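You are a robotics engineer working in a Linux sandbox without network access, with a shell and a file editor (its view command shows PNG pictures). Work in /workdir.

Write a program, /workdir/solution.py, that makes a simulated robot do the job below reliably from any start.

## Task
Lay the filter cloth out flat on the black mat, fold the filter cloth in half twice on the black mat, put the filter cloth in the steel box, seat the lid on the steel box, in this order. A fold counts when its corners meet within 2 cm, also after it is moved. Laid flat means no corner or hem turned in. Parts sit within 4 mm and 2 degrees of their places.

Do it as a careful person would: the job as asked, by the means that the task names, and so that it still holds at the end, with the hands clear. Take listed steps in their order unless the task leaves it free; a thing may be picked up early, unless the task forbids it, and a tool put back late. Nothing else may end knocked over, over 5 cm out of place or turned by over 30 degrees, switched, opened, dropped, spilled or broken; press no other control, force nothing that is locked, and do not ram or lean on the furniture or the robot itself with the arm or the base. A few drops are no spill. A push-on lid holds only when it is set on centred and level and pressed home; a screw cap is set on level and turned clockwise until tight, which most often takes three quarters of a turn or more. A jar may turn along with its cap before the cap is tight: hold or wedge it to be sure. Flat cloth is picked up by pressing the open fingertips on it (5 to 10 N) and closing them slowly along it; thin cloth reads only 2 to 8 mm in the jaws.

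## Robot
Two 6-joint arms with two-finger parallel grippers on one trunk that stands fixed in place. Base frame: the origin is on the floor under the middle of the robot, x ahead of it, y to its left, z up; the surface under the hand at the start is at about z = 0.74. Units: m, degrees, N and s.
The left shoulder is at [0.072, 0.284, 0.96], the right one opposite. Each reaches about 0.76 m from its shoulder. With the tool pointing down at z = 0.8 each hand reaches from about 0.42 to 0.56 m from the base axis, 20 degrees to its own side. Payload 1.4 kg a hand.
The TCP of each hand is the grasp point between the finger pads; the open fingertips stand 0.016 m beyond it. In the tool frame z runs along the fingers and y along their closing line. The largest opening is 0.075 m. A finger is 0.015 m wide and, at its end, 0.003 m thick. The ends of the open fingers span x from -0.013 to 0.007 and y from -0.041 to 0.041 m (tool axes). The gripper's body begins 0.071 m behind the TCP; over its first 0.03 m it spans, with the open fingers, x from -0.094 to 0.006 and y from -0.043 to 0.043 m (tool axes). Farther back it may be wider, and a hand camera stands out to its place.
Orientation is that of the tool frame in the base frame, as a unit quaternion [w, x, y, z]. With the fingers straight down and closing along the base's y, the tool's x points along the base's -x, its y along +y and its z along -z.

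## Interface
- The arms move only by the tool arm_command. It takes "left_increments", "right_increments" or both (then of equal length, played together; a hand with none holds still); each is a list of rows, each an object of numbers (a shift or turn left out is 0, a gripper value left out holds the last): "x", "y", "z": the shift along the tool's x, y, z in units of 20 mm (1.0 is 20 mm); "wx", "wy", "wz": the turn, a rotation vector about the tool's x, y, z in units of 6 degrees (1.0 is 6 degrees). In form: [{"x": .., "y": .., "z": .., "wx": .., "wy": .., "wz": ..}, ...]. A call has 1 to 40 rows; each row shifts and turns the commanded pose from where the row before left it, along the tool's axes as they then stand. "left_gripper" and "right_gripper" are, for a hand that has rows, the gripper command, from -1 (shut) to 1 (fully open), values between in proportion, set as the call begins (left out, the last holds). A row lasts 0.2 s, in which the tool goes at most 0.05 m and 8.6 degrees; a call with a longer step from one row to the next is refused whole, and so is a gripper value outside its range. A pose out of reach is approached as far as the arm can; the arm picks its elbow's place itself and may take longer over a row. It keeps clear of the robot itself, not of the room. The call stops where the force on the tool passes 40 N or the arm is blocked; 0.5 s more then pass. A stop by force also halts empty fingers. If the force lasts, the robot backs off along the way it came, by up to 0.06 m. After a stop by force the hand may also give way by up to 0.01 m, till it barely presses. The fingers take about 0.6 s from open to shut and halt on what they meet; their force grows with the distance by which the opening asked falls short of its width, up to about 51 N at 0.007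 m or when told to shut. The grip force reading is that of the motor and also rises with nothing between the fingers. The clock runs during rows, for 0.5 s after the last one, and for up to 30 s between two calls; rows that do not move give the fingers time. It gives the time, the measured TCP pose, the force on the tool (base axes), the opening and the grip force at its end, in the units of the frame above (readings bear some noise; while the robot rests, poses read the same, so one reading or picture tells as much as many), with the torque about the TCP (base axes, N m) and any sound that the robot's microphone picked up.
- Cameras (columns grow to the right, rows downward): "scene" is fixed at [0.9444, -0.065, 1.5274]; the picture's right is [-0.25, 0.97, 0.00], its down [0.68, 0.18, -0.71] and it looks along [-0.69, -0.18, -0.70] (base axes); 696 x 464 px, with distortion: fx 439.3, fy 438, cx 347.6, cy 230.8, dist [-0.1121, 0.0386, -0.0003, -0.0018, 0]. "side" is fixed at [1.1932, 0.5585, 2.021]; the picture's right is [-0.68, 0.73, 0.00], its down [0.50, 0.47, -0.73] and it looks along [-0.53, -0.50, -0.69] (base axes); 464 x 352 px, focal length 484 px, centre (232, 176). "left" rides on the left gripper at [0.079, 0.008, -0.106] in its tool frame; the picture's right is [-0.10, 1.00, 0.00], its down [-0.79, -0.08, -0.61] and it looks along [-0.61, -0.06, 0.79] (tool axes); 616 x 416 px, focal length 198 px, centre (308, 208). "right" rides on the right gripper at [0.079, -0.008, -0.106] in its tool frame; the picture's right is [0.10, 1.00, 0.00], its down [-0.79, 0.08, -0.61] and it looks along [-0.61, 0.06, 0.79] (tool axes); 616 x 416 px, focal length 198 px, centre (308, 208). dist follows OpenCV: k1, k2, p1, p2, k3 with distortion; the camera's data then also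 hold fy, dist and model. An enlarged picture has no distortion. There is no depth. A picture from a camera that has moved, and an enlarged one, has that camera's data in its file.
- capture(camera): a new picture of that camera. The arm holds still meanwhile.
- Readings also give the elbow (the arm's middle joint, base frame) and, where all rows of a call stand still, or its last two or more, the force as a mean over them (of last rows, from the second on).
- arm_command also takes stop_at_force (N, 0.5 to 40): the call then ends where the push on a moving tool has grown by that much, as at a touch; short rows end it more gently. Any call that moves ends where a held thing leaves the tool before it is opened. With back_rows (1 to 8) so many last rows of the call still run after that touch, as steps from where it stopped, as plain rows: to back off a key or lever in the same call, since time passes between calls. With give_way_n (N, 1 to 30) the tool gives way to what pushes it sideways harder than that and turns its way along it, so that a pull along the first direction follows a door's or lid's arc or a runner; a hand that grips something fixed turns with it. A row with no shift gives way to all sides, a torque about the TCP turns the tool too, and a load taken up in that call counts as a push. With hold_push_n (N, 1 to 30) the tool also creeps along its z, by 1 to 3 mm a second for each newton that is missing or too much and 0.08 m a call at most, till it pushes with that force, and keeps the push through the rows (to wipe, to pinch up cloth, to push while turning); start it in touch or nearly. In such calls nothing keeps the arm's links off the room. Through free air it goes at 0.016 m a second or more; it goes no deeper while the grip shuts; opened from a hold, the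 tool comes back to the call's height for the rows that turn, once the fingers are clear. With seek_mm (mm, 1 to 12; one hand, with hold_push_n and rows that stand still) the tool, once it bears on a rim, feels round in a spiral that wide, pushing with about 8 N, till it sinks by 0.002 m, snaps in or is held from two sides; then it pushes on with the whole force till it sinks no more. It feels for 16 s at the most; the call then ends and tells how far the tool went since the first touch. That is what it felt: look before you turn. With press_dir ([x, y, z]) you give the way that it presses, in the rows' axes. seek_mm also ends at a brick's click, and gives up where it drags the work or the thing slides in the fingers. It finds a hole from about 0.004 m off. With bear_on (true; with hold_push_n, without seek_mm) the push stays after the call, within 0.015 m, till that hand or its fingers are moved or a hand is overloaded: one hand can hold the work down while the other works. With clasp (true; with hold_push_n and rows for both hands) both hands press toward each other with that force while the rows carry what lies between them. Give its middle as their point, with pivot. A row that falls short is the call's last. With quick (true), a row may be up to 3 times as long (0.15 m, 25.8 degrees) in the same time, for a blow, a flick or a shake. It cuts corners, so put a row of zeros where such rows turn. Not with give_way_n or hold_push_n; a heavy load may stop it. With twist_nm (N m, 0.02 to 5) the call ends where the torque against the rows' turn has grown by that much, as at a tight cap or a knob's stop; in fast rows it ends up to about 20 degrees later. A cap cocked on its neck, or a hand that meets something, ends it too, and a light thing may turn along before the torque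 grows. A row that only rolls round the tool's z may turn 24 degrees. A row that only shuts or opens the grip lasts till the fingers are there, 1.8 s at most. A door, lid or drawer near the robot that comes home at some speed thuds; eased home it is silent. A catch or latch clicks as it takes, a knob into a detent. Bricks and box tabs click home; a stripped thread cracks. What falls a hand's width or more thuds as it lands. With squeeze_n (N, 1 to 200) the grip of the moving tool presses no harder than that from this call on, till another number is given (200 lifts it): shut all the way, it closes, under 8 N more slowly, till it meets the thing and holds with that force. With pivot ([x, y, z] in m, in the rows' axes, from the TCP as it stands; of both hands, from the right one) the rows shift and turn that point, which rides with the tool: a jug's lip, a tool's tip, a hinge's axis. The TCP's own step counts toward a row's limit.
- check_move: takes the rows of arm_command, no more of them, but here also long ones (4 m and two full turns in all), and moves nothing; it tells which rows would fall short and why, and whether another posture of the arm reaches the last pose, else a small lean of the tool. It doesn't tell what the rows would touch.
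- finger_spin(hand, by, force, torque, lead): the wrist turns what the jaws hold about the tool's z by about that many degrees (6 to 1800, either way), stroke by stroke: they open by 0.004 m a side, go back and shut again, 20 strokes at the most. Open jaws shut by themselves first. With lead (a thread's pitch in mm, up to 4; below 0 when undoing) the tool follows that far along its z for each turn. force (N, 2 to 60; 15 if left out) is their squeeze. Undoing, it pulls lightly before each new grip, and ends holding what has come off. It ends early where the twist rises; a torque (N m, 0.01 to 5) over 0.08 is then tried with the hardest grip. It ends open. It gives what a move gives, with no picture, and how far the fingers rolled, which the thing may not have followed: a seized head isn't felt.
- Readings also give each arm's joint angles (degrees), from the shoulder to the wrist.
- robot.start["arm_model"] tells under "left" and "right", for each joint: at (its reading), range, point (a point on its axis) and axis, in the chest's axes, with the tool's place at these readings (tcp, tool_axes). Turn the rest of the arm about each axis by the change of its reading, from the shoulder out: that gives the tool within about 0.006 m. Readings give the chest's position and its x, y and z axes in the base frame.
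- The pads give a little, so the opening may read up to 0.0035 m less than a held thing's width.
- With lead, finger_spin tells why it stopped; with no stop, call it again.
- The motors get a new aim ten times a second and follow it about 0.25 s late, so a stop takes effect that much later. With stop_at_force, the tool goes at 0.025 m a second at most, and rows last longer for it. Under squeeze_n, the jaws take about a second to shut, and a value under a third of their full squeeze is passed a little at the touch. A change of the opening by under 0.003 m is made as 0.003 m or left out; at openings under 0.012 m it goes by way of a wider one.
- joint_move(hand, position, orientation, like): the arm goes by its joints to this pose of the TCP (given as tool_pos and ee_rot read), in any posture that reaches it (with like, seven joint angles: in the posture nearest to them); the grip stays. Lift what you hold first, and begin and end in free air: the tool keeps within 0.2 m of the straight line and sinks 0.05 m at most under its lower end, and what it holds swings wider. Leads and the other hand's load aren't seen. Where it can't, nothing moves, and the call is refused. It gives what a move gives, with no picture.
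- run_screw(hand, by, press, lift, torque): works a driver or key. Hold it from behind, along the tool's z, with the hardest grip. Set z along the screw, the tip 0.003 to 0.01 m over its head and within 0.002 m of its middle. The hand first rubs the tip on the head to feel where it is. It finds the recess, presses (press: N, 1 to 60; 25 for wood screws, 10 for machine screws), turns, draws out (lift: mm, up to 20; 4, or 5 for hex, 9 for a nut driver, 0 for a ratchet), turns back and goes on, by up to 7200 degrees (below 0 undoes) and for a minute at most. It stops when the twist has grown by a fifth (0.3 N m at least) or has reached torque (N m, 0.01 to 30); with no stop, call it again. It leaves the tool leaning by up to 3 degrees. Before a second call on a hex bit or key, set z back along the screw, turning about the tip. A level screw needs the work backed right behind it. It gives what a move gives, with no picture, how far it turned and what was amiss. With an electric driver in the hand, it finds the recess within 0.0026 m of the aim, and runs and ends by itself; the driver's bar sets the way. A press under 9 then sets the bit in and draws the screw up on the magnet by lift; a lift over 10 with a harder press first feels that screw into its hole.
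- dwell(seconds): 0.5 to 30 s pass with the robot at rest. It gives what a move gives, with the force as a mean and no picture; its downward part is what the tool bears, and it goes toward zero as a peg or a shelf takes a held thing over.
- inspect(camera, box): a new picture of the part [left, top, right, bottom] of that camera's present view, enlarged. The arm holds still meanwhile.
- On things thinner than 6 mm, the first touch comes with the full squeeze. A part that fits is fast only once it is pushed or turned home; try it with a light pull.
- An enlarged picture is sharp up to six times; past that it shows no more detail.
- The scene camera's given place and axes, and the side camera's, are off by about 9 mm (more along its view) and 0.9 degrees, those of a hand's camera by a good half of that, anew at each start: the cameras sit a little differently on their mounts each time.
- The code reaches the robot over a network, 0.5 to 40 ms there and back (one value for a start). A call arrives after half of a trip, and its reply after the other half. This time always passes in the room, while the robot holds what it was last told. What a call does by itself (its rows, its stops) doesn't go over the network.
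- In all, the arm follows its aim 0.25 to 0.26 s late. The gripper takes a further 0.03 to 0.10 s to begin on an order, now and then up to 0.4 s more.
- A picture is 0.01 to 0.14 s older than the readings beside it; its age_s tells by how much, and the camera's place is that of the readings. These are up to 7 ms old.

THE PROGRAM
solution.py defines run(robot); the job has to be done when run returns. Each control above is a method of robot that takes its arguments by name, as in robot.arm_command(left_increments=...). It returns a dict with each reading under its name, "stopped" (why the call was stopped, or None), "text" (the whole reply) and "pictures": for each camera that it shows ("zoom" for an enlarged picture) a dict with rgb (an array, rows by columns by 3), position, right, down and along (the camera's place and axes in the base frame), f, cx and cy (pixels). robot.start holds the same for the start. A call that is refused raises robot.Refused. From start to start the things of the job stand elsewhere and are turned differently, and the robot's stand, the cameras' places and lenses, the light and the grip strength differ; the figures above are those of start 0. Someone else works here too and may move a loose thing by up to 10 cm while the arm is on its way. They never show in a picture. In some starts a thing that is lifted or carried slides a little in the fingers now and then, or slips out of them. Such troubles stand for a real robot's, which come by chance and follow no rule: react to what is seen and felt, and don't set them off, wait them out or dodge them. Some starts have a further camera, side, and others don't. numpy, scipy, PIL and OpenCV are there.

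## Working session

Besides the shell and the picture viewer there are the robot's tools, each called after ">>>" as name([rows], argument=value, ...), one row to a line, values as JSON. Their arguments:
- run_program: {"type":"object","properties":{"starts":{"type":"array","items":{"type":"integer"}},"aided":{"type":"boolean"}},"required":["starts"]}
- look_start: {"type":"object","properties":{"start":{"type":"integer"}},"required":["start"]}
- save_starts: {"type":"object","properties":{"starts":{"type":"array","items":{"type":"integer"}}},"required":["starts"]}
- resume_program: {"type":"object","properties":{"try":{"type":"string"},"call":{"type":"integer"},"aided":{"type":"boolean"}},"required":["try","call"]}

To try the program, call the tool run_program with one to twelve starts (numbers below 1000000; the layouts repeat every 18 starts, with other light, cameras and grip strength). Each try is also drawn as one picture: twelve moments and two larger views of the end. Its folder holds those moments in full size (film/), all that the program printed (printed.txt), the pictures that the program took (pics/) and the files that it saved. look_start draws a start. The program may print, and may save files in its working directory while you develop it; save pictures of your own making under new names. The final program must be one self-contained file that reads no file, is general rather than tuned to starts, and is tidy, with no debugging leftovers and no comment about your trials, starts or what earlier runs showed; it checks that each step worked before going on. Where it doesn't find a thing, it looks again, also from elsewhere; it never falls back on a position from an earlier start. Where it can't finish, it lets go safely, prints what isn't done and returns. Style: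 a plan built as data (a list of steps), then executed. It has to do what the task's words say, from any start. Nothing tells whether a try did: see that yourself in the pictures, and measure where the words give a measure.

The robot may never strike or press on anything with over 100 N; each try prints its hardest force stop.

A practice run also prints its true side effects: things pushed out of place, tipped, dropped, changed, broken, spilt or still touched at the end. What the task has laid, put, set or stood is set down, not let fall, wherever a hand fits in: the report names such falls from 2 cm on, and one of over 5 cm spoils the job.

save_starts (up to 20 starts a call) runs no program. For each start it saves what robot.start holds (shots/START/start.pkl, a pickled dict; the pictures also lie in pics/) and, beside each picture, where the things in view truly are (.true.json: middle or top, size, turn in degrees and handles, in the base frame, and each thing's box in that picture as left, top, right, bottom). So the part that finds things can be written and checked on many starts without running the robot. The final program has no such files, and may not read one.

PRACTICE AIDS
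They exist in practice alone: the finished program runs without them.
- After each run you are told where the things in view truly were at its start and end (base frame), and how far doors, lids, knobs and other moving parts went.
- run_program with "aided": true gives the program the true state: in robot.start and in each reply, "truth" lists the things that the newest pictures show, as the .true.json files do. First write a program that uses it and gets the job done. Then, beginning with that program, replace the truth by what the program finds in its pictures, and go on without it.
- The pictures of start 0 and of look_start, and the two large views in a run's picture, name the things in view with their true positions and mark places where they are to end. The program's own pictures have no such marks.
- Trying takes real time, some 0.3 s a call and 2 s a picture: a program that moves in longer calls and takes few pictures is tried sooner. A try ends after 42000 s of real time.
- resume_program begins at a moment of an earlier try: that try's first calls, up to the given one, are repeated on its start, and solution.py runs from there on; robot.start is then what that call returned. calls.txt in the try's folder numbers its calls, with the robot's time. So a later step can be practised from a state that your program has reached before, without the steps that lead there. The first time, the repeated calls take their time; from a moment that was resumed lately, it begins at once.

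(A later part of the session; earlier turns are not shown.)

```bash
cd /workdir && cat src/g_cloth_hands.py
```

```text
# ---------------------------------------------------------------- handling the cloth

CLOTH_SIDE = 0.318
LAYER = 0.002
SCOOP_OPENINGS = {1: 0.034, 2: 0.04, 4: 0.058}
SCOOP_STEPS = {1: 0.0013, 2: 0.0024, 4: 0.005}
SCOOP_LEADS = {1: 0.0, 2: 0.008, 4: 0.012}
SCOOP_MARGIN = 0.006
SCOOP_DEPTH = 0.62
JAW_SPEED = 0.026
PRESS_FORCE = 2.0
HOVER = 0.09
HOLDING = 0.0011
DOUBLED = 0.00205
FOURFOLD = 0.00322
ELBOW_SPARE = rad(37)


def side_of(hand):
    return 1 if hand.name == 'left' else -1


def upright(hand, tip, facing=None, tilt=0.0):
    """Joint angles for this place with the fingers pointing down as nearly as they can, facing so or as now."""
    way = hand.outward(tip)
    roll = np.clip(hand.q[5] if facing is None else facing - way, JOINT_LOW[5], JOINT_HIGH[5])
    guess = np.r_[hand.joints(tip, grip_axes(way, tilt))[:5], roll]
    return hand.reach(tip, grip_axes(way + roll, tilt, way), guess, np.r_[left_of(direction(way)), 0])


def watch_pose(hand, xy):
    """A pose high by the shoulder from which the hand's camera sees this place clear of the fingers."""
    way, far = hand.outward(xy), norm(xy - hand.foot[:2])
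    tilt = np.clip(np.arctan2(far - 0.13, 0.45) - rad(8), rad(12), rad(45))
    return upright(hand, at(hand.foot[:2] + 0.24 * direction(way), 0.33), way, tilt)


def park_pose(hand):
    """A pose off to the arm's own side, out of the other's way and of the cameras' view."""
    way = hand.outward((0, 0)) / 4 + side_of(hand) * rad(55)
    return upright(hand, at(hand.foot[:2] + 0.27 * direction(way), 0.3), way, rad(20))


def tipped(toward, angle):
    """The turn that tips this level direction downward."""
    return turn(np.r_[left_of(toward), 0] * angle)


class Scoop:
    """A grasp in which one finger holds the cloth down and the other sweeps a corner over the mat up against it."""

    press, aims, narrowest, slide, across, thinnest = 3.0, 2, 0.014, 0.85, 0.0, HOLDING

    def __init__(self, hand, xy, bisector, layers, swing, side, least_tilt):
        self.hand, self.bisector, self.layers, self.least_tilt = hand, bisector, layers, least_tilt
        self.opening, self.step, self.lead = SCOOP_OPENINGS[layers], SCOOP_STEPS[layers], SCOOP_LEADS[layers]
        self.swing, self.shove = swing, np.zeros(2)
        self.inward = direction(heading(bisector) + self.across + swing)
        self.facing = hand.outward(xy) + wrap(heading(self.inward) + side * np.pi / 2 - hand.outward(xy))
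        self.aim_at(xy)

    def aim_at(self, xy):
        """Take this as the place to be grasped, and tilt the fingers until the arm has room to spare there."""
        hand, self.xy = self.hand, xy
        for self.tilt in np.arange(self.least_tilt, rad(49), rad(2)):
            self.place()
            self.axes = grip_axes(self.facing, self.tilt)
            self.q = hand.joints(at(self.middle), self.leaning(0))
            lifted = hand.joints(at(self.pinch, 0.015), self.leaning(1))
            self.possible = hand.can_take(self.q) and joint_room(lifted) > rad(2)
            if self.possible and min(self.q[2], lifted[2]) > ELBOW_SPARE:
                break
        fingers = hand.fingers(self.q, self.opening)
        self.possible = self.possible and all(thing.gaps(fingers).min() > 0.004 for thing in hand.obstacles.values())
        self.balls = hand.balls(self.q)
        self.cost = (self.tilt / rad(30)) ** 2 + (self.swing / rad(25)) ** 2

    def place(self):
        """Set where the open fingers come down, and where they meet."""
        heel = min(self.tilt / rad(12), 1) * 0.008 * direction(self.facing)
        self.middle = (self.xy + heel + self.inward * (self.opening / 2 - SCOOP_MARGIN)
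                       + self.opening / 2 * (self.bisector - self.inward * (self.inward @ self.bisector)))
        self.pinch = self.middle + self.opening / 2 * self.inward + self.shove

    @property
    def home(self):
        """Where the shut jaws put the corner back as it lay."""
        return self.xy + SCOOP_DEPTH * self.opening * self.bisector

    def leaning(self, shut):
        """Axes that keep the outer finger on the mat and the inner one on the cloth when the jaws are so far shut."""
        return tipped(self.inward, -self.step / max((1 - shut) * self.opening, self.narrowest)) @ self.axes

    def pose(self, height, xy=None, shut=0.0):
        drop = self.step * min((1 - shut) * self.opening / self.narrowest, 1)
        tip = at(self.middle if xy is None else xy, height + 0.005 * np.sin(self.tilt) + drop / 2)
        return self.hand.reach(tip, self.leaning(shut), self.q, self.axes[:, 1])

    def sighted(self, view, within):
        """Where a view from close by shows the place to be taken; None if it is not there."""
        outline = cloth_outline([view])
        if not len(outline.points):
            return None
        corners = [corner.handle for corner in outline.corners if corner.inward @ self.bisector > 0.3]
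        places = sorted(corners, key=lambda xy: norm(xy - self.xy)) + [outline.points[outline.nearest(self.xy)]]
        return next((xy for xy in places if norm(xy - self.xy) < within), None)

    def aimed(self, view, within):
        xy = self.sighted(view, within)
        if xy is not None:
            self.aim_at(xy)
        return xy is not None

    def miss(self):
        return self.hand.tip[:2] - self.middle

    def amiss(self, rig):
        return not -0.007 < self.miss() @ self.inward < 0.004 or norm(self.miss()) > 0.008

    def sweeping(self, shares):
        """Joint aims with which the sticking joints slide the fingers to their meeting place, as the jaws shut so far."""
        hand, start = self.hand, self.hand.tip[:2]
        path = np.array([self.pose(-0.003, start + shut * (self.pinch - start), shut) for shut in shares])
        moves, usual = path[-1] - path[0], stiction(hand.q)
        ways = np.where(np.abs(moves) > rad(0.5), np.sign(moves), np.sign(hand.aim - hand.q))
        pull = hand.bearing(np.r_[self.inward, 0])
        pull = pull * self.lead / norm(hand.pose(hand.q + pull)[0] - hand.tip)
        hand.goal, hand.load = path[-1], hand.load + pull
        return list(path + hand.load + ways * usual * np.where(ways * hand.load < 0, self.slide, 1))

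    def lifting(self, stops):
        """Joint angles for stops that are so far inward of the pinch, so high, and point so far toward the cloth."""
        route = [self.hand.q]
        for inward, height, lean in stops:
            route.append(self.hand.reach(at(self.pinch + inward * self.bisector, height),
                                         tipped(self.bisector, -rad(lean)) @ self.axes, route[-1], self.axes[:, 0]))
        return route[1:]

    def hem(self, toward):
        """The heading of the corner's hem that runs more nearly that way."""
        angle = wrap(heading(toward) - heading(self.bisector))
        return heading(toward) - angle + np.copysign(np.pi / 4, angle)

    def carrying(self, hem, yaw, over, bend):
        """Axes that keep a line of this heading level, the cloth yawed, turned over about it and bent at the tips."""
        body = left_of(direction(hem)) * np.sign(left_of(direction(hem)) @ self.bisector)
        return about_z(yaw) @ tipped(body, over) @ tipped(self.inward, bend - np.pi / 2) @ self.axes


class TipScoop(Scoop):
    """A scoop of a square corner whose tip is turned in."""

    def sighted(self, view, within):
        outline = cloth_outline([view])
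        corner = outline.square_corner(outline.nearest(self.xy)) if len(outline.points) > 200 else None
        if corner and corner.doubt < 20 and norm(corner.handle - self.xy) < within:
            return corner.handle
        return super().sighted(view, within)


class EdgeScoop(Scoop):
    """A scoop of a place on the cloth's edge, the bisector standing square to it."""

    def sighted(self, view, within):
        outline = cloth_outline([view])
        xy = outline.crossing(self.xy, self.bisector) if len(outline.points) else None
        return xy if xy is not None and norm(xy - self.xy) < within else None


class Pinch(Scoop):
    """A grasp in which both fingers press on the cloth, either side of the bisector, and gather it up."""

    press, aims, across, inset = 7.0, 1, np.pi / 2, 0.05

    def place(self):
        self.middle = self.pinch = self.xy + self.inset * self.bisector
        self.step = 0.0


class LinePinch(Pinch, EdgeScoop):
    """A pinch at the end of a printed line."""

    aims, inset = 4, 0.018

    def amiss(self, rig):
        """Whether the fingertips, where they have come down, are off the edge or off the line between them."""
        across, tip = left_of(self.bisector), self.hand.tip
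        line = printed_line([rig.glance(self.hand)], tip[:2], self.bisector, (0.0, 0.02), tip[2] - MAT_Z, 0.009)
        note('   line', self.hand.name[0], None if line is None else np.array([(line - self.xy) @ across, (tip[:2] - line) @ across]))
        if line is not None:
            self.xy = self.xy + ((line - self.xy) @ across) * across
            self.place()
        return not -0.007 < self.miss() @ self.bisector < 0.004 or abs(self.miss() @ across) > 0.0015


class Stroke(Scoop):
    """A press on the top layer, from which the fingertips draw it along the bisector."""

    press, aims = 2.0, 1

    def place(self):
        self.middle = self.pinch = self.xy
        self.opening, self.step, self.lead = 0.018, 0.0, 0.004

    def draw(self, rig, length):
        hand, self.pinch = self.hand, self.hand.tip[:2] + length * self.bisector
        aims, self.lead = self.sweeping(np.linspace(0, 1, 5)), 0.0
        rig.command({hand: list(np.linspace(hand.aim, aims[0], 3)[1:]) + aims[1:]})


def scoop_options(hand, corner, layers=1, tilts=(0,), swings=(0, 15, -15, 30, -30), kind=Scoop):
    """The scoops of this corner that the hand can make, the easiest first."""
    options = [kind(hand, corner.xy, corner.inward, layers, rad(swing), side, rad(tilt))
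               for swing in swings for side in (1, -1) for tilt in tilts]
    return sorted((scoop for scoop in options if scoop.possible), key=lambda scoop: scoop.cost)


def touch_down(rig, scoops):
    """Set the open fingertips on their places, again where they miss."""
    rig.line({s.hand: [s.pose(0.024)] for s in scoops}, rows=3)
    astray, leads = scoops, dict.fromkeys(scoops, 0.0)
    for left in reversed(range(scoops[0].aims)):
        rig.line({s.hand: [s.pose(0.009, s.middle + leads[s])] for s in astray}, rows=2)
        rig.line({s.hand: [s.pose(-0.003, s.middle + leads[s])] for s in astray}, speed=0.02,
                 loads={s.hand: s.hand.bearing(-s.press * UP) for s in astray})
        note(' miss', *[np.array([s.miss() @ s.bisector, s.miss() @ left_of(s.bisector)]) for s in astray])
        astray = [s for s in astray if s.amiss(rig)]
        if not left or not astray:
            break
        leads = {s: leads[s] - 0.7 * s.miss() for s in astray}
        rig.line({s.hand: [s.pose(0.02, s.middle + leads[s])] for s in astray}, rows=2)


def sweep(rig, scoops):
    """Shut the jaws slowly while each hand follows the place where its fingers are to meet."""
    closed = JAW_SPEED * ROW_TIME * np.arange(max(s.opening for s in scoops) / JAW_SPEED / ROW_TIME + 2)
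    aims = {s.hand: s.sweeping(np.minimum(closed / s.opening, 1)) for s in scoops}
    rig.command({hand: list(np.linspace(hand.aim, path[0], 3)[1:]) for hand, path in aims.items()})
    stage_scoop('ready', scoops)
    rig.command({hand: path[1:] for hand, path in aims.items()}, **rig.set_jaws(dict.fromkeys(aims, 0.0)), squeeze_n=30)
    if max(hand.width for hand in aims) > 0.006:
        rig.rest(0.5)
    note('  swept', *[f'w{s.hand.width * 1e4:.0f} lag {(s.pinch - s.hand.tip[:2]) @ s.inward * 1e3:.0f} z{(s.hand.tip[2] - MAT_Z) * 1e3:.1f}' for s in scoops])
    stage_scoop('shut', scoops)
    for scoop in scoops:
        scoop.pinch = scoop.hand.tip[:2]
    rig.line({s.hand: [s.pose(0.016, s.pinch, 1)] for s in scoops}, speed=0.1)


def take(rig, scoops, within=0.025):
    """Look closely, set the open fingers down and sweep the cloth up; whether all hands hold it."""
    idle = {hand: park_pose(hand) for hand in rig.hands if all(s.hand is not hand for s in scoops) and hand.opening}
    for tried, steeper in enumerate((1.0, 1.4, 0.5)):
        if not rig.travel({s.hand: s.pose(HOVER) for s in scoops} | idle, openings={s.hand: s.opening for s in scoops}):
            return False
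        idle = {}
        for scoop in scoops:
            scoop.step *= steeper
            if not scoop.aimed(rig.look(scoop.hand.name), within + 0.01 * tried):
                note('aim failed')
                return False
        touch_down(rig, scoops)
        note(*[f'press {s.hand.name[0]} {(s.xy * 1e3).round()} in {np.degrees(heading(s.inward)):.0f} face {np.degrees(s.facing):.0f} tilt {np.degrees(s.tilt):.0f} z{(s.hand.tip[2] - MAT_Z) * 1e3:.0f} off {s.miss() @ s.bisector * 1e3:.0f},{s.miss() @ left_of(s.bisector) * 1e3:.0f} F{s.hand.force[2]:.0f} step {s.step * 1e3:.1f} |' for s in scoops])
        stage_scoop('down', scoops)
        sweep(rig, scoops)
        stage_scoop('held', scoops)
        scoops = [s for s in scoops if s.hand.width < s.thinnest]
        if not scoops:
            return True
        rig.line({s.hand: [s.pose(0.008, s.home, 1)] for s in scoops}, speed=0.05)
        let_go(rig, [scoop.hand for scoop in scoops])
    return False


def left_behind(rig, scoop, beyond):
    """Whether a layer sticks out so far beyond the outer finger, now that the hand has lifted the corner."""
    view, (tip, axes) = rig.glance(scoop.hand), scoop.hand.pose()
    outer = -axes[:, 1] * np.sign(scoop.axes[:2, 1] @ scoop.inward)
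    edge = largest_patch(cloth_pixels(view))[0][:, ::-1]
    stage_left(scoop, ((view.rays(edge) - unit(tip - view.place)) @ outer).max(initial=0))
    return ((view.rays(edge) - unit(tip - view.place)) @ outer > beyond).sum() > 5


def lay_back(rig, scoops):
    """Put scooped corners back where they lay."""
    rig.line({s.hand: [s.pose(0.035, s.pinch, 1), s.pose(0.01, s.home, 1)] for s in scoops}, speed=0.1)
    let_go(rig, [scoop.hand for scoop in scoops])


def let_go(rig, hands, opening=0.018):
    """Open the fingers a little and draw them back off the cloth."""
    rig.grip(dict.fromkeys(hands, opening), rows=2)
    routes = {}
    for hand in hands:
        tip, axes = hand.pose()
        routes[hand] = [hand.reach(tip - back * axes[:, 2] + up * UP, axes, hand.q)
                        for back, up in ((0.024, 0.006), (0.04, 0.03))]
    rig.line(routes, speed=0.12)


def pinch_anywhere(rig, outline):
    """Pinch the cloth up where it is deepest and a hand gets at it; that hand, or None."""
    depth = cv2.distanceTransform(np.uint8(outline.mask), cv2.DIST_L2, 3)[::12, ::12]
    cells = np.argwhere(depth > 8)
    for xy in TABLE_GRID.place(12 * cells[np.argsort(-depth[tuple(cells.T)])])[:80]:
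        hand = min(rig.hands, key=lambda hand: norm(xy - hand.foot[:2]))
        low, high = (upright(hand, at(xy, height), hand.outward(xy)) for height in (0.002, 0.12))
        clear = all(thing.gaps(hand.fingers(low, 0.04)).min() > 0.006 for thing in rig.obstacles.values())
        if clear and not rig.obstacles['lid'].outside(xy) < 0 and norm(hand.pose(low)[0] - at(xy)) < 0.006:
            rig.travel({hand: high, rig.other(hand): park_pose(rig.other(hand))}, openings={hand: 0.04})
            rig.line({hand: [upright(hand, at(xy, 0.03))]}, speed=0.12)
            rig.line({hand: [low]}, speed=0.03, loads={hand: hand.bearing(-PRESS_FORCE * UP, low)})
            rig.grip({hand: 0.0}, rows=9, squeeze_n=30)
            rig.line({hand: [high]}, speed=0.12)
            return hand if hand.width > HOLDING else None
    return None


def put_down(rig):
    """Lower whatever the hands still hold to just over the mat, and let it go."""
    for hand in rig.hands:
        if hand.opening == 0 and hand.width > HOLDING and hand.tip[2] > MAT_Z + 0.04:
            side = side_of(hand)
            place = np.clip(hand.tip[:2] * [1, side], [-0.12, 0.08], [0.05, 0.14]) * [1, side]
            rig.line({hand: [upright(hand, at(place, 0.015))]}, speed=0.15)
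        if hand.opening == 0:
            let_go(rig, [hand], 0.03)
```

```bash
cd /workdir && cat src/i_box.py src/j_lid.py src/y_job.py src/z_run.py
```

```text
# ---------------------------------------------------------------- into the box

BOX_LIFTING = ((0.008, 0.03, 5), (0.03, 0.06, 10))
BOX_HANGING = ((0.1, 0.14, 30), (0.16, 0.235, 40), (0.16, 0.27, 20))
BOX_TRAILING = ((0.165, 0.27), (0.15, 0.2), (0.07, 0.135), (0.02, 0.07), (0, 0.025))


def box_cloth(job):
    """Scoop up the four loose corners together, hang the cloth by them, and trail it along the box's diagonal."""
    rig, box, hand = job.rig, job.box, job.rig.right
    corner = job.cloth.quad(job.site.ahead)[0 if job.hem_side > 0 else 3]
    options = [scoop for scoop in scoop_options(hand, corner, 4, (0,), (0,)) if direction(scoop.facing) @ job.site.ahead > 0]
    if not options:
        raise Failed('the folded cloth is out of reach')
    scoop = options[0]
    scoop.thinnest = FOURFOLD
    if not take(rig, [scoop], 0.02):
        raise Failed('the folded cloth cannot be taken')
    if not rig.line({hand: scoop.lifting(BOX_LIFTING)}, speed=0.1) or left_behind(rig, scoop, 0.19):
        lay_back(rig, [scoop])
        raise Spoilt('a layer was left behind')
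    yaw = wrap(box.yaw + np.pi / 4 - heading(scoop.bisector), np.pi / 2)
    way = -direction(heading(scoop.bisector) + yaw)
    route = scoop.lifting(BOX_HANGING)
    for back, height in BOX_TRAILING:
        route.append(hand.reach(at(box.middle + (0.073 - back) * way, height),
                                tipped(way, rad(20)) @ about_z(yaw) @ scoop.axes, route[-1], np.r_[left_of(way), 0]))
    for part in (slice(0, 4), slice(4, None)):
        if not rig.line({hand: route[part]}, speed=0.14) or hand.width < HOLDING:
            raise Spoilt('the cloth was lost on the way')
        stage_fold(part.start, [scoop])
    let_go(rig, [hand], 0.022)


def boxed(job):
    """Whether the cloth shows in the box's opening, and nowhere outside it."""
    grid = Grid(job.box.middle - 0.2, job.box.middle + 0.2, 0.002)
    beyond = job.box.outside(grid.xy)
    shown = [grid.draw(view, cloth_pixels(view) & ~view.hidden, MAT_Z + BOX_RIM) > 0.5 for view in job.views]
    inside, outside = ([(cloth & part).sum() * grid.step ** 2 for cloth in shown] for part in (beyond < 0, beyond > 0.005))
    note('boxed', np.array(inside) * 10, np.array(outside) * 10)
    return max(inside) > 0.008 and sorted(outside)[-2] < 0.0004


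# ---------------------------------------------------------------- the lid

LID_WEIGHT = 4.0
KNOB_BITE = 0.012
KNOB_WIDTHS = (0.024, 0.036)
CARRY_HEIGHT = LID_ON_BOX + 0.028
SEATING_SHY = 0.004


def overhead_pose(hand, square, quarter):
    """A pose from which the hand's camera looks down on the square; the gripper hides one side of it."""
    way = hand.outward(square.middle)
    facing = way + quarter * np.pi / 2 + wrap(square.yaw - way, np.pi / 2)
    axes = grip_axes(facing, rad(20), facing - rad(120) if quarter else way)
    camera = at(square.middle, square.height + 0.39)
    return hand.reach(camera + axes @ (TCP_TO_TIP - hand.survey.mount[hand.name][0]), axes)


def knob_joints(hand, lid, axes, back=0.0, rise=0.0):
    return hand.joints(at(lid.middle, lid.height + KNOB_MIDDLE + rise) + (KNOB_BITE - back) * axes[:, 2], axes)


def knob_axes(hand, lid, goals):
    """The most upright axes with which the hand holds the knob both here and at the goals."""
    for intrusion in (0.0, 0.006, 0.012):
        for tilt in rad(np.arange(0, 53, 2)):
            for swing in rad([0, 15, -15, 30, -30]):
                axes = grip_axes(hand.outward(lid.middle) + swing, tilt)
                poses = (knob_joints(hand, place, about_z(wrap(place.yaw - lid.yaw, np.pi / 2)) @ axes, rise=rise)
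                         for place in [lid] + goals for rise in (0.004, CARRY_HEIGHT - place.height))
                if all(hand.can_take(q, intrusion) for q in poses):
                    return axes
    raise Failed('the lid is out of reach')


class Carried:
    """The lid in a hand, as it was last seen."""

    def __init__(self, hand, lid):
        self.hand = hand
        self.fix(lid)

    def fix(self, lid):
        tip, axes = self.hand.pose()
        level = turn(np.r_[left_of(lid.slope), 0])
        self.lid = lid
        self.offset, self.axes = level @ (tip - at(lid.middle, lid.height)), level @ axes

    def joints(self, xy, height, yaw):
        turned = about_z(wrap(yaw - self.lid.yaw, np.pi / 2))
        return self.hand.joints(at(xy, height) + turned @ self.offset, turned @ self.axes)

    def expected(self):
        """Where the lid is now, if it has not slid."""
        tip, axes = self.hand.pose()
        turned = axes @ self.axes.T
        middle = tip - turned @ self.offset
        return Square(middle, self.lid.yaw + heading(turned[:, 0]), LID_HALF, middle[2] - MAT_Z, -turned[:2, 2])

    def held(self):
        return KNOB_WIDTHS[0] < self.hand.width < KNOB_WIDTHS[1]

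    def move(self, rig, stops, speed, **extras):
        went = rig.line({self.hand: [self.joints(*stop) for stop in stops]}, speed, **extras)
        if not went or not self.held():
            raise Failed('the lid met something' if self.held() else 'the lid is not in the hand')

    def look(self, views):
        """Learn from these pictures how the lid has slid in the hand."""
        lid = self.expected()
        near = 2.0 * (norm(SEARCH_GRID.xy - lid.middle, axis=-1) < 0.025)
        seen = fit_lid(views, lid) or fit_lid(views, search_square(
            views, LID_HALF, lid.height, lid.yaw + rad(np.arange(-15, 16, 3)), near)[0])
        stage_lid('carried', lid, seen)
        self.fix(seen or lid)
        return self.expected()

    def set_down(self, rig, place):
        """Carry the lid to this place on the table, lower it and let it go."""
        now = self.expected()
        self.move(rig, [(now.middle, CARRY_HEIGHT, now.yaw), (place.middle, CARRY_HEIGHT, place.yaw),
                        (place.middle, LID_ON_TABLE + 0.015, place.yaw)], 0.12)
        self.move(rig, [(place.middle, LID_ON_TABLE, place.yaw)], 0.03)
        leave_knob(rig)


def take_lid(job, goals):
    """Grip the knob and lift the lid clear of the box's rim."""
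    rig, hand, lid = job.rig, job.rig.right, job.lid
    for name in ('lid', 'knob', 'box') if lid.height > BOX_RIM - 0.01 else ('lid', 'knob'):
        rig.obstacles.pop(name, None)
    axes, rise = knob_axes(hand, lid, goals), 0.0 if lid.half else 0.004
    note('knob tilt', round(np.degrees(np.arccos(-axes[2, 2]))))
    rig.travel({hand: knob_joints(hand, lid, axes, 0.05, 0.03), rig.left: watch_pose(rig.left, goals[0].middle)},
               openings={hand: 0.065})
    if lid.half:
        lid = fit_lid(rig.close_views([rig.left], [at(lid.middle, lid.height)], 0.15) + [rig.glance(hand)], lid)
        stage_lid('before grip', job.lid, lid)
        if lid is None:
            raise Failed('the lid is no longer where it was')
    if not rig.line({hand: [knob_joints(hand, lid, axes, back, rise + 0.1 * back) for back in (0.03, 0)]}, speed=0.07):
        raise Failed('the fingers met the lid')
    rig.settle([hand], 0.002)
    rig.grip({hand: 0.0}, rows=4, squeeze_n=200)
    closing = unit(axes[:2, 1])
    middle = lid.middle + ((hand.tip[:2] - lid.middle) @ closing) * closing
    job.carried = carried = Carried(hand, Square(middle, lid.yaw, LID_HALF, lid.height))
    carried.move(rig, [(middle, lid.height + 0.002, lid.yaw)], 0.05)
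    hand.burden = LID_WEIGHT
    carried.move(rig, [(middle, lid.height + 0.015, lid.yaw), (middle, CARRY_HEIGHT + 6 * rise, lid.yaw)], 0.1)
    return carried


def leave_knob(rig):
    hand = rig.right
    hand.burden = 0.0
    rig.play({hand: [hand.q]})
    rig.grip({hand: 0.06}, rows=3)
    tip, axes = hand.pose()
    rig.line({hand: [hand.reach(tip - 0.035 * axes[:, 2] + 0.03 * UP, axes, hand.q)]}, speed=0.12)


def parking_place(job):
    """A place on the table behind the box, clear of the mat."""
    behind = max(job.box.corners()[:, 0].max() + LID_HALF + 0.03, np.clip(job.lid.middle[0], 0.135, 0.18))
    return Square((behind, -0.34), 0.0, LID_HALF, LID_ON_TABLE)


def lid_aside(job):
    site = Square(job.site.middle, heading(job.site.ahead), CLOTH_SIDE / 2)
    corners = job.lid.corners()
    return site.outside(np.linspace(corners, np.roll(corners, 1, 0), 20)).min() > 0.022


def park_lid(job):
    place = parking_place(job)
    take_lid(job, [place]).set_down(job.rig, place)


def bring_over_box(job, carried, beside):
    """Measure the box with the lid held beside it, and carry the lid over it; again if the box moves meanwhile."""
    rig, last = job.rig, None
    for _ in range(3):
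        carried.move(rig, [(beside.middle, CARRY_HEIGHT, beside.yaw)], 0.15)
        views = rig.close_views([rig.left], [at(job.box.middle, BOX_RIM), at(beside.middle, BOX_RIM)], 0.19)
        lid = carried.look(views)
        box = fit_box(hide(views, lid), job.box) or find_box(views, lid)
        stage_box('beside', box)
        if box is None:
            break
        job.box = box
        carried.move(rig, [(box.middle, CARRY_HEIGHT, box.yaw)], 0.12)
        views = rig.close_views([rig.left], [at(box.middle, BOX_RIM)], 0.15)
        under = fit_box(hide(views, carried.look(views)), box)
        stage_box('under lid', under)
        if any(other and norm(other.middle - box.middle) < most for other, most in ((under, 0.012), (last, 0.003))):
            return box
        last = box
    raise Failed('the box is not where it was')


def seat_lid(job):
    """Set the lid down a little short of its place, and draw it on until its lip drops in."""
    rig, hand, box = job.rig, job.rig.right, job.box
    beside = Square(box.middle + [0.19, 0], box.yaw, LID_HALF, CARRY_HEIGHT)
    carried = take_lid(job, [Square(box.middle, box.yaw, LID_HALF, LID_ON_BOX), beside])
    box = bring_over_box(job, carried, beside)
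    onward = direction(box.yaw + rad((-135, -45, 135, 45)[job.tries[seat_lid] % 4]))
    aim = box.middle - SEATING_SHY * onward
    carried.move(rig, [(aim, LID_ON_BOX + 0.013, box.yaw)], 0.05, rows=3)
    rig.settle([hand], 0.0012, 3)
    carried.move(rig, [(aim, LID_ON_BOX + 0.002, box.yaw)], 0.02)
    hand.burden = 0.0
    rig.play({hand: [hand.q] * 2}, squeeze_n=6)
    stage_lid('unloaded', carried.expected(), None, aim)
    start = hand.q.copy()
    for force in (2.5, 3.5, 4.2, 5, 6):
        rig.play({hand: [start] * 3}, loads={hand: hand.bearing(np.r_[force * onward, 0])})
        stage_lid(f'drawn {force}', carried.expected(), None, aim)
        if (hand.tip - hand.pose(start)[0])[:2] @ onward > 0.012:
            break
    leave_knob(rig)


def seated(job):
    """Whether the lid lies level on the rim, and no part of the rim shows beside it from above."""
    rig, lid = job.rig, job.lid
    if not lid.half or lid.height < BOX_RIM or norm(lid.middle - job.box.middle) > 0.03:
        return False
    above = []
    for quarter in (0, 1):
        rig.travel({rig.right: overhead_pose(rig.right, lid, quarter)})
        above.append(rig.zoom(rig.look('right'), [at(lid.middle, lid.height)], 0.14))
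    lid = fit_lid(rig.close_views([rig.left], [at(lid.middle, lid.height)], 0.14) + above, lid)
    stage_lid('END', job.lid, lid)
    return (lid is not None and lid.height < LID_ON_BOX + 0.0018 and norm(lid.slope) < rad(0.85)
            and not any([rim_shows(view, lid) for view in above]))


# ---------------------------------------------------------------- the job

TIME_LIMIT = 1800
HEAP_FOCUS, MAT_FOCUS, STEEL_FOCUS = np.array([-0.06, 0.2]), np.array([-0.02, 0.04]), np.array([0.05, -0.3])
VANTAGES = np.array([[0.0, -0.12], [0.05, -0.3], [0.2, -0.2], [-0.1, -0.35]])


class Job:
    """The robot, and the things as they were last seen."""

    def __init__(self, rig):
        self.rig, self.site, self.tries = rig, choose_site(rig), Counter()
        self.cloth = self.tips = self.box = self.lid = self.carried = None
        self.views, self.shunned, self.mended = [], [], []
        self.lays = self.misses = self.setbacks = self.hem_side = self.limpness = 0
        self.shovelled = False

    def track(self, views):
        """Follow the lid and the box in these views, search for them where they have moved, and keep clear of them."""
        lid, box = self.lid, self.box
        self.lid = lid = lid and lid.half and fit_lid(views, lid) or find_lid(views) or lid
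        if lid and lid.height < BOX_RIM:
            self.box = box = box and fit_box(hide(views, lid), box) or find_box(views, lid) or box
        if lid and box:
            self.rig.obstacles.update(box=Square(box.middle, box.yaw, BOX_HALF + 0.0015, BOX_RIM),
                                      lid=Square(lid.middle, lid.yaw, LID_HALF, lid.height),
                                      knob=Square(lid.middle, 0.0, KNOB_RADIUS, lid.height + KNOB_TOP))
            stage_things(self)

    def look(self, focus):
        """Stand back, and see the things with all cameras, closely round the focus."""
        rig = self.rig
        rig.travel({hand: watch_pose(hand, focus) for hand in rig.hands})
        hands = [rig.look(hand.name) for hand in rig.hands]
        steel = rig.fixed_views([at(STEEL_FOCUS)], 0.28)
        self.views = hands + (steel if focus is STEEL_FOCUS else rig.fixed_views([at(focus)], 0.25))
        self.cloth, self.tips = cloth_outline(self.views), None
        stage(f'area {self.cloth.area:.4f}')
        self.track(steel + hands)


def steel_found(job):
    return job.box is not None and job.lid is not None


def find_steel(job):
    """Look closely for the box and the lid, each time from elsewhere."""
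    rig, place = job.rig, VANTAGES[job.tries[find_steel] % len(VANTAGES)]
    rig.travel({hand: watch_pose(hand, place) for hand in rig.hands})
    job.track(rig.close_views(rig.hands, [at(STEEL_FOCUS)], 0.28))


Step = namedtuple('Step', 'name act check focus tries needs_last')
PLAN = (
    Step('find the box and the lid', find_steel, steel_found, HEAP_FOCUS, 5, False),
    Step('make room for the cloth', park_lid, lid_aside, HEAP_FOCUS, 4, False),
    Step('spread the cloth out', spread_cloth, lies_open, MAT_FOCUS, 40, False),
    Step('lay its corners flat', flatten_tips, lies_flat, MAT_FOCUS, 24, True),
    Step('turn the cloth the right way', turn_over, lies_ready, MAT_FOCUS, 2, True),
    Step('fold the cloth in half', fold_once, folded_once, MAT_FOCUS, 10, True),
    Step('fold the cloth in half again', fold_again, folded_twice, MAT_FOCUS, 12, True),
    Step('put the cloth in the box', box_cloth, boxed, STEEL_FOCUS, 10, True),
    Step('seat the lid on the box', seat_lid, seated, STEEL_FOCUS, 8, False),
)


def free_hands(job):
    """Set down whatever the hands still hold."""
    rig, carried, job.carried = job.rig, job.carried, None
    if carried and carried.hand.opening == 0 and carried.held():
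        with suppress(Failed):
            carried.set_down(rig, parking_place(job))
    if carried and carried.hand.opening == 0:
        leave_knob(rig)
    put_down(rig)


def execute(job, plan):
    """Try each step until its check holds, going back where earlier work has come undone; the steps left."""
    done = 0
    while done < len(plan):
        step = plan[done]
        if step.check(job):
            done += 1
        elif step.needs_last and not plan[done - 1].check(job):
            done -= 1
        elif job.tries[step.act] >= step.tries or job.rig.time > TIME_LIMIT:
            break
        else:
            job.tries[step.act] += 1
            note('####', step.name, job.tries[step.act])
            focus = step.focus
            try:
                step.act(job)
            except (Failed, job.rig.robot.Refused) as trouble:
                print(f'{step.name}: {trouble}')
                job.setbacks += 3 if isinstance(trouble, Spoilt) else 1
                focus = MAT_FOCUS if step.needs_last else focus
            free_hands(job)
            job.look(focus)
    return plan[done:]


def run(robot):
    left = PLAN
    try:
        rig = Rig(robot, start_survey(robot))
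        learn_arms(rig)
        left = execute(Job(rig), PLAN)
    except (Failed, robot.Refused) as trouble:
        print(trouble)
    print('Not done: ' + '; '.join(step.name for step in left) if left else 'Done.')
```

```bash
cd /workdir && cat dev/x23.py; echo -------; cat dev/x22.py | tail -40; echo ------; cat dev/xh.py; echo -----; cat dev/an87.py
```

```text
def stage_left(s,off):
    n=SPY[0].n; C=corners_now(); t=s.hand.tip-[0,0,MAT_Z]; k=np.argsort(norm(C-t,axis=1))[:s.layers]
    missed=bool((C[k][:,2]<.025).any()); note('   LEFT',f'pic{n} share {off:.2f} missed {missed} tool',(C[k]-t)@s.hand.pose()[1],'z',C[k][:,2])
def stage_tip(job,corner,missing):
    n=SPY[0].n; C=corners_now(); k=norm(C[:,:2]-corner.xy,axis=1).argmin(); d=(C[k,:2]-corner.xy)@corner.inward
    note('   TIP',n-3,4,corner.xy,corner.inward,'own',int(k),f'in {d*1e3:.1f} z {C[k,2]*1e3:.1f} blunt {corner.blunt*1e3:.1f}',np.array(missing))
    LAST['C']=C
LAST={}
def stage_limpness(job):
    C=LAST['C']; return .001 if (-C[:,0]+C[:,1]).argmax()%2 else -.001
def stage_drag():
    d=(.008,.014)[int(SPY[0].t*1000)%2]; note('   DRAG',d); return d
def stage_snap(tag,hand):
    snap(SPY[0].rig,tag.replace(' ','_'),hand.tip*[1,1,0]+[0,0,MAT_Z],.2)

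def offsets(job):
    C=corners_now(); a=job.site.ahead; o=job.hem_side*job.site.left
    return np.array([[(C[i]-C[j])[:2]@a,(C[i]-C[j])[:2]@o] for i,j in((job.order[1],job.order[0]),(job.order[2],job.order[3]))]),C
def square_exp(job):
    rig=job.rig; job.squared=True; a=job.site.ahead; o=job.hem_side*job.site.left
    F=LAST['C']; near=F[:,0]<F[:,0].mean(); bottom=(F[:,1]-F[:,1].mean())*job.hem_side<0
    job.order=[int(np.flatnonzero((near==p)&(bottom==q))[0]) for p,q in((1,1),(1,0),(0,0),(0,1))]
    corner=job.cloth.quad(a)[0 if job.hem_side>0 else 3].xy; hand=rig.left if job.hem_side>0 else rig.right
    V=VAR[0]; off,C=offsets(job); note('  SQ start V',V,'nb','SW'[job.order[0]%2],off)
    for turn_ in range(2):
        need=-(off[0]-[0,0])
        if norm(need)<.0055 or job.order[0]%2: break
        if turn_ or V==0: inset,d=.045,unit(-a-o) if not turn_ else unit(need[0]*a+need[1]*o)
        elif V==1: inset,d=.045,-a
        else: inset,d=.11,unit(-.5*a-o)
        opts=scoop_options(hand,End(corner+.035*a-inset*o,d),2,(0,),(0,),Stroke)
        if not opts: note('  SQ no option'); break
        s=opts[0]; rig.travel({hand:s.pose(.05)},openings={hand:s.opening}); touch_down(rig,[s]); t0=hand.tip.copy()
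        rig.glance(hand); off,C0=offsets(job); note('  SQ down dir',np.array([d@a,d@o]),'inset',inset,f'tilt {np.degrees(s.tilt):.0f} z {(t0[2]-MAT_Z)*1e3:.1f} F {hand.force[2]:.0f}',off)
        for k in range(4):
            s.draw(rig,.006); rig.glance(hand); off,C=offsets(job); m=(hand.tip-t0)[:2]
            note('  SQ drawn tip',np.array([m@a,m@o]),f'z {(hand.tip[2]-MAT_Z)*1e3:.1f}',off,'moves NB NT FT FB',(C-C0)[job.order][:,:2]@np.array([a,o]).T)
            if off[0]@np.array([d@a,d@o])>-.001: break
        rig.line({hand:[s.pose(.04,hand.tip[:2])]},speed=.08); rig.glance(hand); off,C=offsets(job); note('  SQ lifted',off,'z',C[job.order,2])
VAR=[0]
_firm=firm_side
def firm_side(job,side): return (side*stage_limpness(job)<=0)!=(VAR[0]==3)
def experiment(spy,rig,resumed):
    global TIME_LIMIT
    TIME_LIMIT=430; learn_arms(rig); VAR[0]={1:0,5:1,7:2,8:3,10:1,11:0,12:2,13:3,14:2,15:0,17:1,6:3}.get(layout(spy),0)
    plan=list(PLAN); k=[s.act for s in plan].index(fold_once); job=Job(rig); job.squared=False
    _f=plan[k].act
    def fold_once_(job): job.squared=False; _f(job)
    plan[k]=plan[k]._replace(act=fold_once_)
    plan.insert(k+1,Step('fold the cloth in half squarely',square_exp,lambda job:job.squared and (folded_once(job) or folded_twice(job)),MAT_FOCUS,10,True))
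    note('LEFT UNDONE',[s.name for s in execute(job,plan)])
-------
def stage_left(s,off):
    n=SPY[0].n; C=corners_now(); t=s.hand.tip-[0,0,MAT_Z]; k=np.argsort(norm(C-t,axis=1))[:s.layers]
    missed=bool((C[k][:,2]<.025).any()); note('   LEFT',f'pic{n} share {off:.2f} missed {missed} tool',(C[k]-t)@s.hand.pose()[1],'z',C[k][:,2])
def stage_tip(job,corner,missing):
    n=SPY[0].n; C=corners_now(); k=norm(C[:,:2]-corner.xy,axis=1).argmin(); d=(C[k,:2]-corner.xy)@corner.inward
    note('   TIP',n-3,4,corner.xy,corner.inward,'own',int(k),f'in {d*1e3:.1f} z {C[k,2]*1e3:.1f} blunt {corner.blunt*1e3:.1f}',np.array(missing))
    LAST['C']=C
LAST={}
def stage_limpness(job):
    C=LAST['C']; return .001 if (-C[:,0]+C[:,1]).argmax()%2 else -.001
def stage_drag():
    d=(.008,.014)[int(SPY[0].t*1000)%2]; note('   DRAG',d); return d
def stage_snap(tag,hand):
    snap(SPY[0].rig,tag.replace(' ','_'),hand.tip*[1,1,0]+[0,0,MAT_Z],.2)
def experiment(spy,rig,resumed):
    global TIME_LIMIT
    TIME_LIMIT=470; learn_arms(rig)
    note('LEFT UNDONE',[s.name for s in execute(Job(rig),PLAN)])
------
def stage_left(s,off):
    n=SPY[0].n; C=corners_now(); t=s.hand.tip-[0,0,MAT_Z]; k=np.argsort(norm(C-t,axis=1))[:s.layers]
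    missed=bool((C[k][:,2]<.025).any()); note('   LEFT',f'pic{n} share {off:.2f} missed {missed} tool',(C[k]-t)@s.hand.pose()[1],'z',C[k][:,2])
def stage_tip(job,corner,missing):
    n=SPY[0].n; C=corners_now(); k=norm(C[:,:2]-corner.xy,axis=1).argmin(); d=(C[k,:2]-corner.xy)@corner.inward
    note('   TIP',n-3,4,corner.xy,corner.inward,'own',int(k),f'in {d*1e3:.1f} z {C[k,2]*1e3:.1f} blunt {corner.blunt*1e3:.1f}',np.array(missing))
    LAST['C']=C
LAST={}
def stage_limpness(job):
    C=LAST['C']; return .001 if (-C[:,0]+C[:,1]).argmax()%2 else -.001
def stage_drag():
    d=(.008,.014)[int(SPY[0].t*1000)%2]; note('   DRAG',d); return d
def stage_snap(tag,hand):
    snap(SPY[0].rig,tag.replace(' ','_'),hand.tip*[1,1,0]+[0,0,MAT_Z],.2)
-----
# F2: tips before and after the release, relative to the near pair's mean (ahead, side-out)
import sys,re,numpy as np,glob
for f in sorted(sum((glob.glob(f'/workdir/runs/{p}*/notes.txt') for p in sys.argv[1:]),[])):
    order=None; end=None
    for l in open(f):
        m=re.search(r' limp .* hem (-?1)',l)
        if m:
            side=int(m[1]); near=F[:,0]<F[:,0].mean(); bottom=(F[:,1]-F[:,1].mean())*side<0
            order=[int(np.flatnonzero((near==a)&(bottom==b))[0]) for a,b in((1,1),(1,0),(0,0),(0,1))]
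        m=re.search(r'press l.*tilt (\d+).*press r.*tilt (\d+)',l)
        if m: tilts=m[1],m[2]
        m=re.search(r'snap end pic(\d+) (\[\[.*?\]\]).*tips (\[.*?\]) (\[.*?\])',l)
        if m: end=(np.array(eval(m[2])),np.array(eval(m[3])),np.array(eval(m[4])),m[1])
        m=re.search(r'== area.*?(\[\[.*?\]\])',l)
        if m:
            C=np.array(eval(m[1]),float)
            if end is not None and order:
                o=np.r_[F[order[:2],:2].mean(0),0]; S=np.array([1,side,1]); g=lambda p:str(((p-o)*S).round().astype(int)).replace('  ',' ').replace('[ ','[')
                loose,other=(end[1],end[2]) if side>0 else (end[2],end[1])
                print(f.split('/')[3][1:].replace('_start',':'),end[3],f'{side:+d}','x0 %.0f'%o[0],'loose',g(loose),'other',g(other),'| held FT',g(end[0][order[2]]),'FB',g(end[0][order[3]]),'| after FT',g(C[order[2]]),'FB',g(C[order[3]]),'NB',g(C[order[0]]),'NT',g(C[order[1]]))
            end=None; F=C
```

```bash
cd /workdir && ls runs | tail -20 && python3 dev/an87.py 036 037 038 039 | cut -c1-220; cat dev/an60.py
```

```text
036_start77
036_start78
036_start80
036_start81
036_start84
036_start85
036_start87
036_start88
037_start100
037_start101
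037_start102
037_start103
037_start104
037_start105
037_start107
037_start116
037_start91
037_start95
037_start97
037_start98
36:76 344 +1 x0 -210 loose [5 -13 16] other [20 -125  21] | held FT [2 -4 29] FB [9 -2 26] | after FT [-15  6  0] FB [-1 5 8] NB [-4 -3 4] NT [0 2 4]
36:80 367 -1 x0 -199 loose [18 -18 18] other [12 -130  12] | held FT [16 -18 22] FB [19 -14 23] | after FT [-13  4 10] FB [4 -2 19] NB [-3 -2 1] NT [2 2 2]
36:84 290 -1 x0 -185 loose [5 -20 24] other [15 -130  21] | held FT [2 -2 43] FB [15 0 39] | after FT [-14  2  2] FB [3 4 7] NB [-7 -4 2] NT [1 0 4]
36:88 277 +1 x0 -213 loose [8 -11 15] other [20 -127  14] | held FT [1 2 27] FB [14 4 20] | after FT [-4 13 3] FB [12 8 6] NB [-5 -4 1] NT [7 7 3]
37:100 270 -1 x0 -156 loose [16 -22 24] other [23 -136  20] | held FT [5 -22 34] FB [18 -14 30] | after FT [-21 -8 10] FB [-4 -16 10] NB [-2 -2 1] NT [3 2 2]
37:102 317 -1 x0 -186 loose [22 -16 16] other [26 -128  15] | held FT [10 -18 24] FB [20 -12 23] | after FT [-2 2 12] FB [10 -2 12] NB [-4 -2 1] NT [6 2 5]
37:103 195 +1 x0 -192 loose [14 -14 12] other [20 -126  18] | held FT [4 2 33] FB [8 -6 25] | after FT [0 12 7] FB [10 6 8] NB [-2 -6 1] NT [4 6 2]
37:107 337 -1 x0 -182 loose [6 -18 14] other [19 -134  16] | held FT [-2 -14 22] FB [0 -11 23] | after FT [-23 -3  9] FB [-7 -8 11] NB [-4 2 1] NT [4 9 8]
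37:116 355 +1 x0 -198 loose [18 -16 16] other [15 -132  16] | held FT [15 -8 26] FB [21 -16 16] | after FT [7 0 18] FB [11 -8 18] NB [0 -4 7] NT [1 2 9]
37:95 319 +1 x0 -216 loose [17 -18 14] other [35 -123  16] | held FT [15 -7 23] FB [28 -3 12] | after FT [4 3 12] FB [25 -7 15] NB [-4 -2 3] NT [5 6 1]
37:97 388 -1 x0 -140 loose [14 -16 18] other [26 -126  19] | held FT [6 -6 31] FB [16 -4 25] | after FT [0 4 5] FB [16 4 7] NB [-4 -4 2] NT [8 10 5]
37:98 193 +1 x0 -192 loose [12 -8 14] other [24 -124  23] | held FT [2 -3 28] FB [16 -3 18] | after FT [-4 2 21] FB [10 5 18] NB [0 -4 10] NT [-2 6 12]
# corner history in layer order (NB NT FT FB), frame: out along the loose corner's diagonal, lateral (toward robot), z
import sys,re,numpy as np
np.set_printoptions(linewidth=220)
for run in sys.argv[1:]:
    tag=''; order=None; F=None; side=1; drag=''
    for l in open(f'/workdir/runs/{run}/notes.txt'):
        if '####' in l: tag=l.split('#### ')[1].strip(); continue
        m=re.search(r' limp .* hem (-?1)',l)
        if m:
            side=int(m[1]); near=F[:,0]<F[:,0].mean(); bottom=(F[:,1]-F[:,1].mean())*side<0
            order=[int(np.flatnonzero((near==a)&(bottom==b))[0]) for a,b in((1,1),(1,0),(0,0),(0,1))]
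            print('##',run,'flat z',F[order,2].astype(int),'nb'+'SW'[order[0]%2],'hem',side,'dD %.0f'%(np.linalg.norm((F[0]-F[2])[:2])-np.linalg.norm((F[1]-F[3])[:2])),l.split('limp')[1].split('hem')[0])
        m=re.search(r'DRAG (\S+)|(pressed|dragged) (\[.*?\])',l)
        if m: drag+=' '+(m[1] or m[3])
        m=re.search(r'LEFT pic(\d+) share (\S+) missed (\w+)',l)
        if m and (m[3]=='True' or float(m[2])>.085): print('     LEFT',m[1],m[2],m[3])
        m=re.search(r'(== area|snap \w+).*?(\[\[.*?\]\])',l)
        if not m: continue
        kind,C,n=m[1],np.array(eval(m[2]),float),l.split(']')[0][1:]
        if tag.startswith('fold the cloth in half ') and 'again' not in tag and order:
            print(f'  {n:9} F1  {kind[:9]:9} top-bottom (ahead,out,z) near',((C[order[1]]-C[order[0]])*[1,side,1]).astype(int),'far',((C[order[2]]-C[order[3]])*[1,side,1]).astype(int),'z',C[order,2].astype(int),drag if kind[0]=='=' else '')
            if kind[0]=='=': drag=''
        elif order and (tag.startswith('fold the cloth in half again') or tag.startswith('put') or tag.startswith('seat')) and kind[:6] not in('snap e','snap 4'):
            P=C[order]; u=np.array([-1,side])/2**.5; v=np.array([-1,-side])/2**.5; Q=P[:,:2]-P[:,:2].mean(0)
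            D=max(np.linalg.norm(a-b) for a in P for b in P); Dxy=max(np.linalg.norm((a-b)[:2]) for a in P for b in P)
            print(f'  {n:9}',{'f':'F2 ','p':'BOX','s':'LID'}[tag[0]],f'{kind:9}','out',(Q@u).round().astype(int),'lat',(Q@v).round().astype(int),'z',P[:,2].astype(int),f'D {D:.0f} xy {Dxy:.0f}')
        if kind[0]=='=': F=C
```

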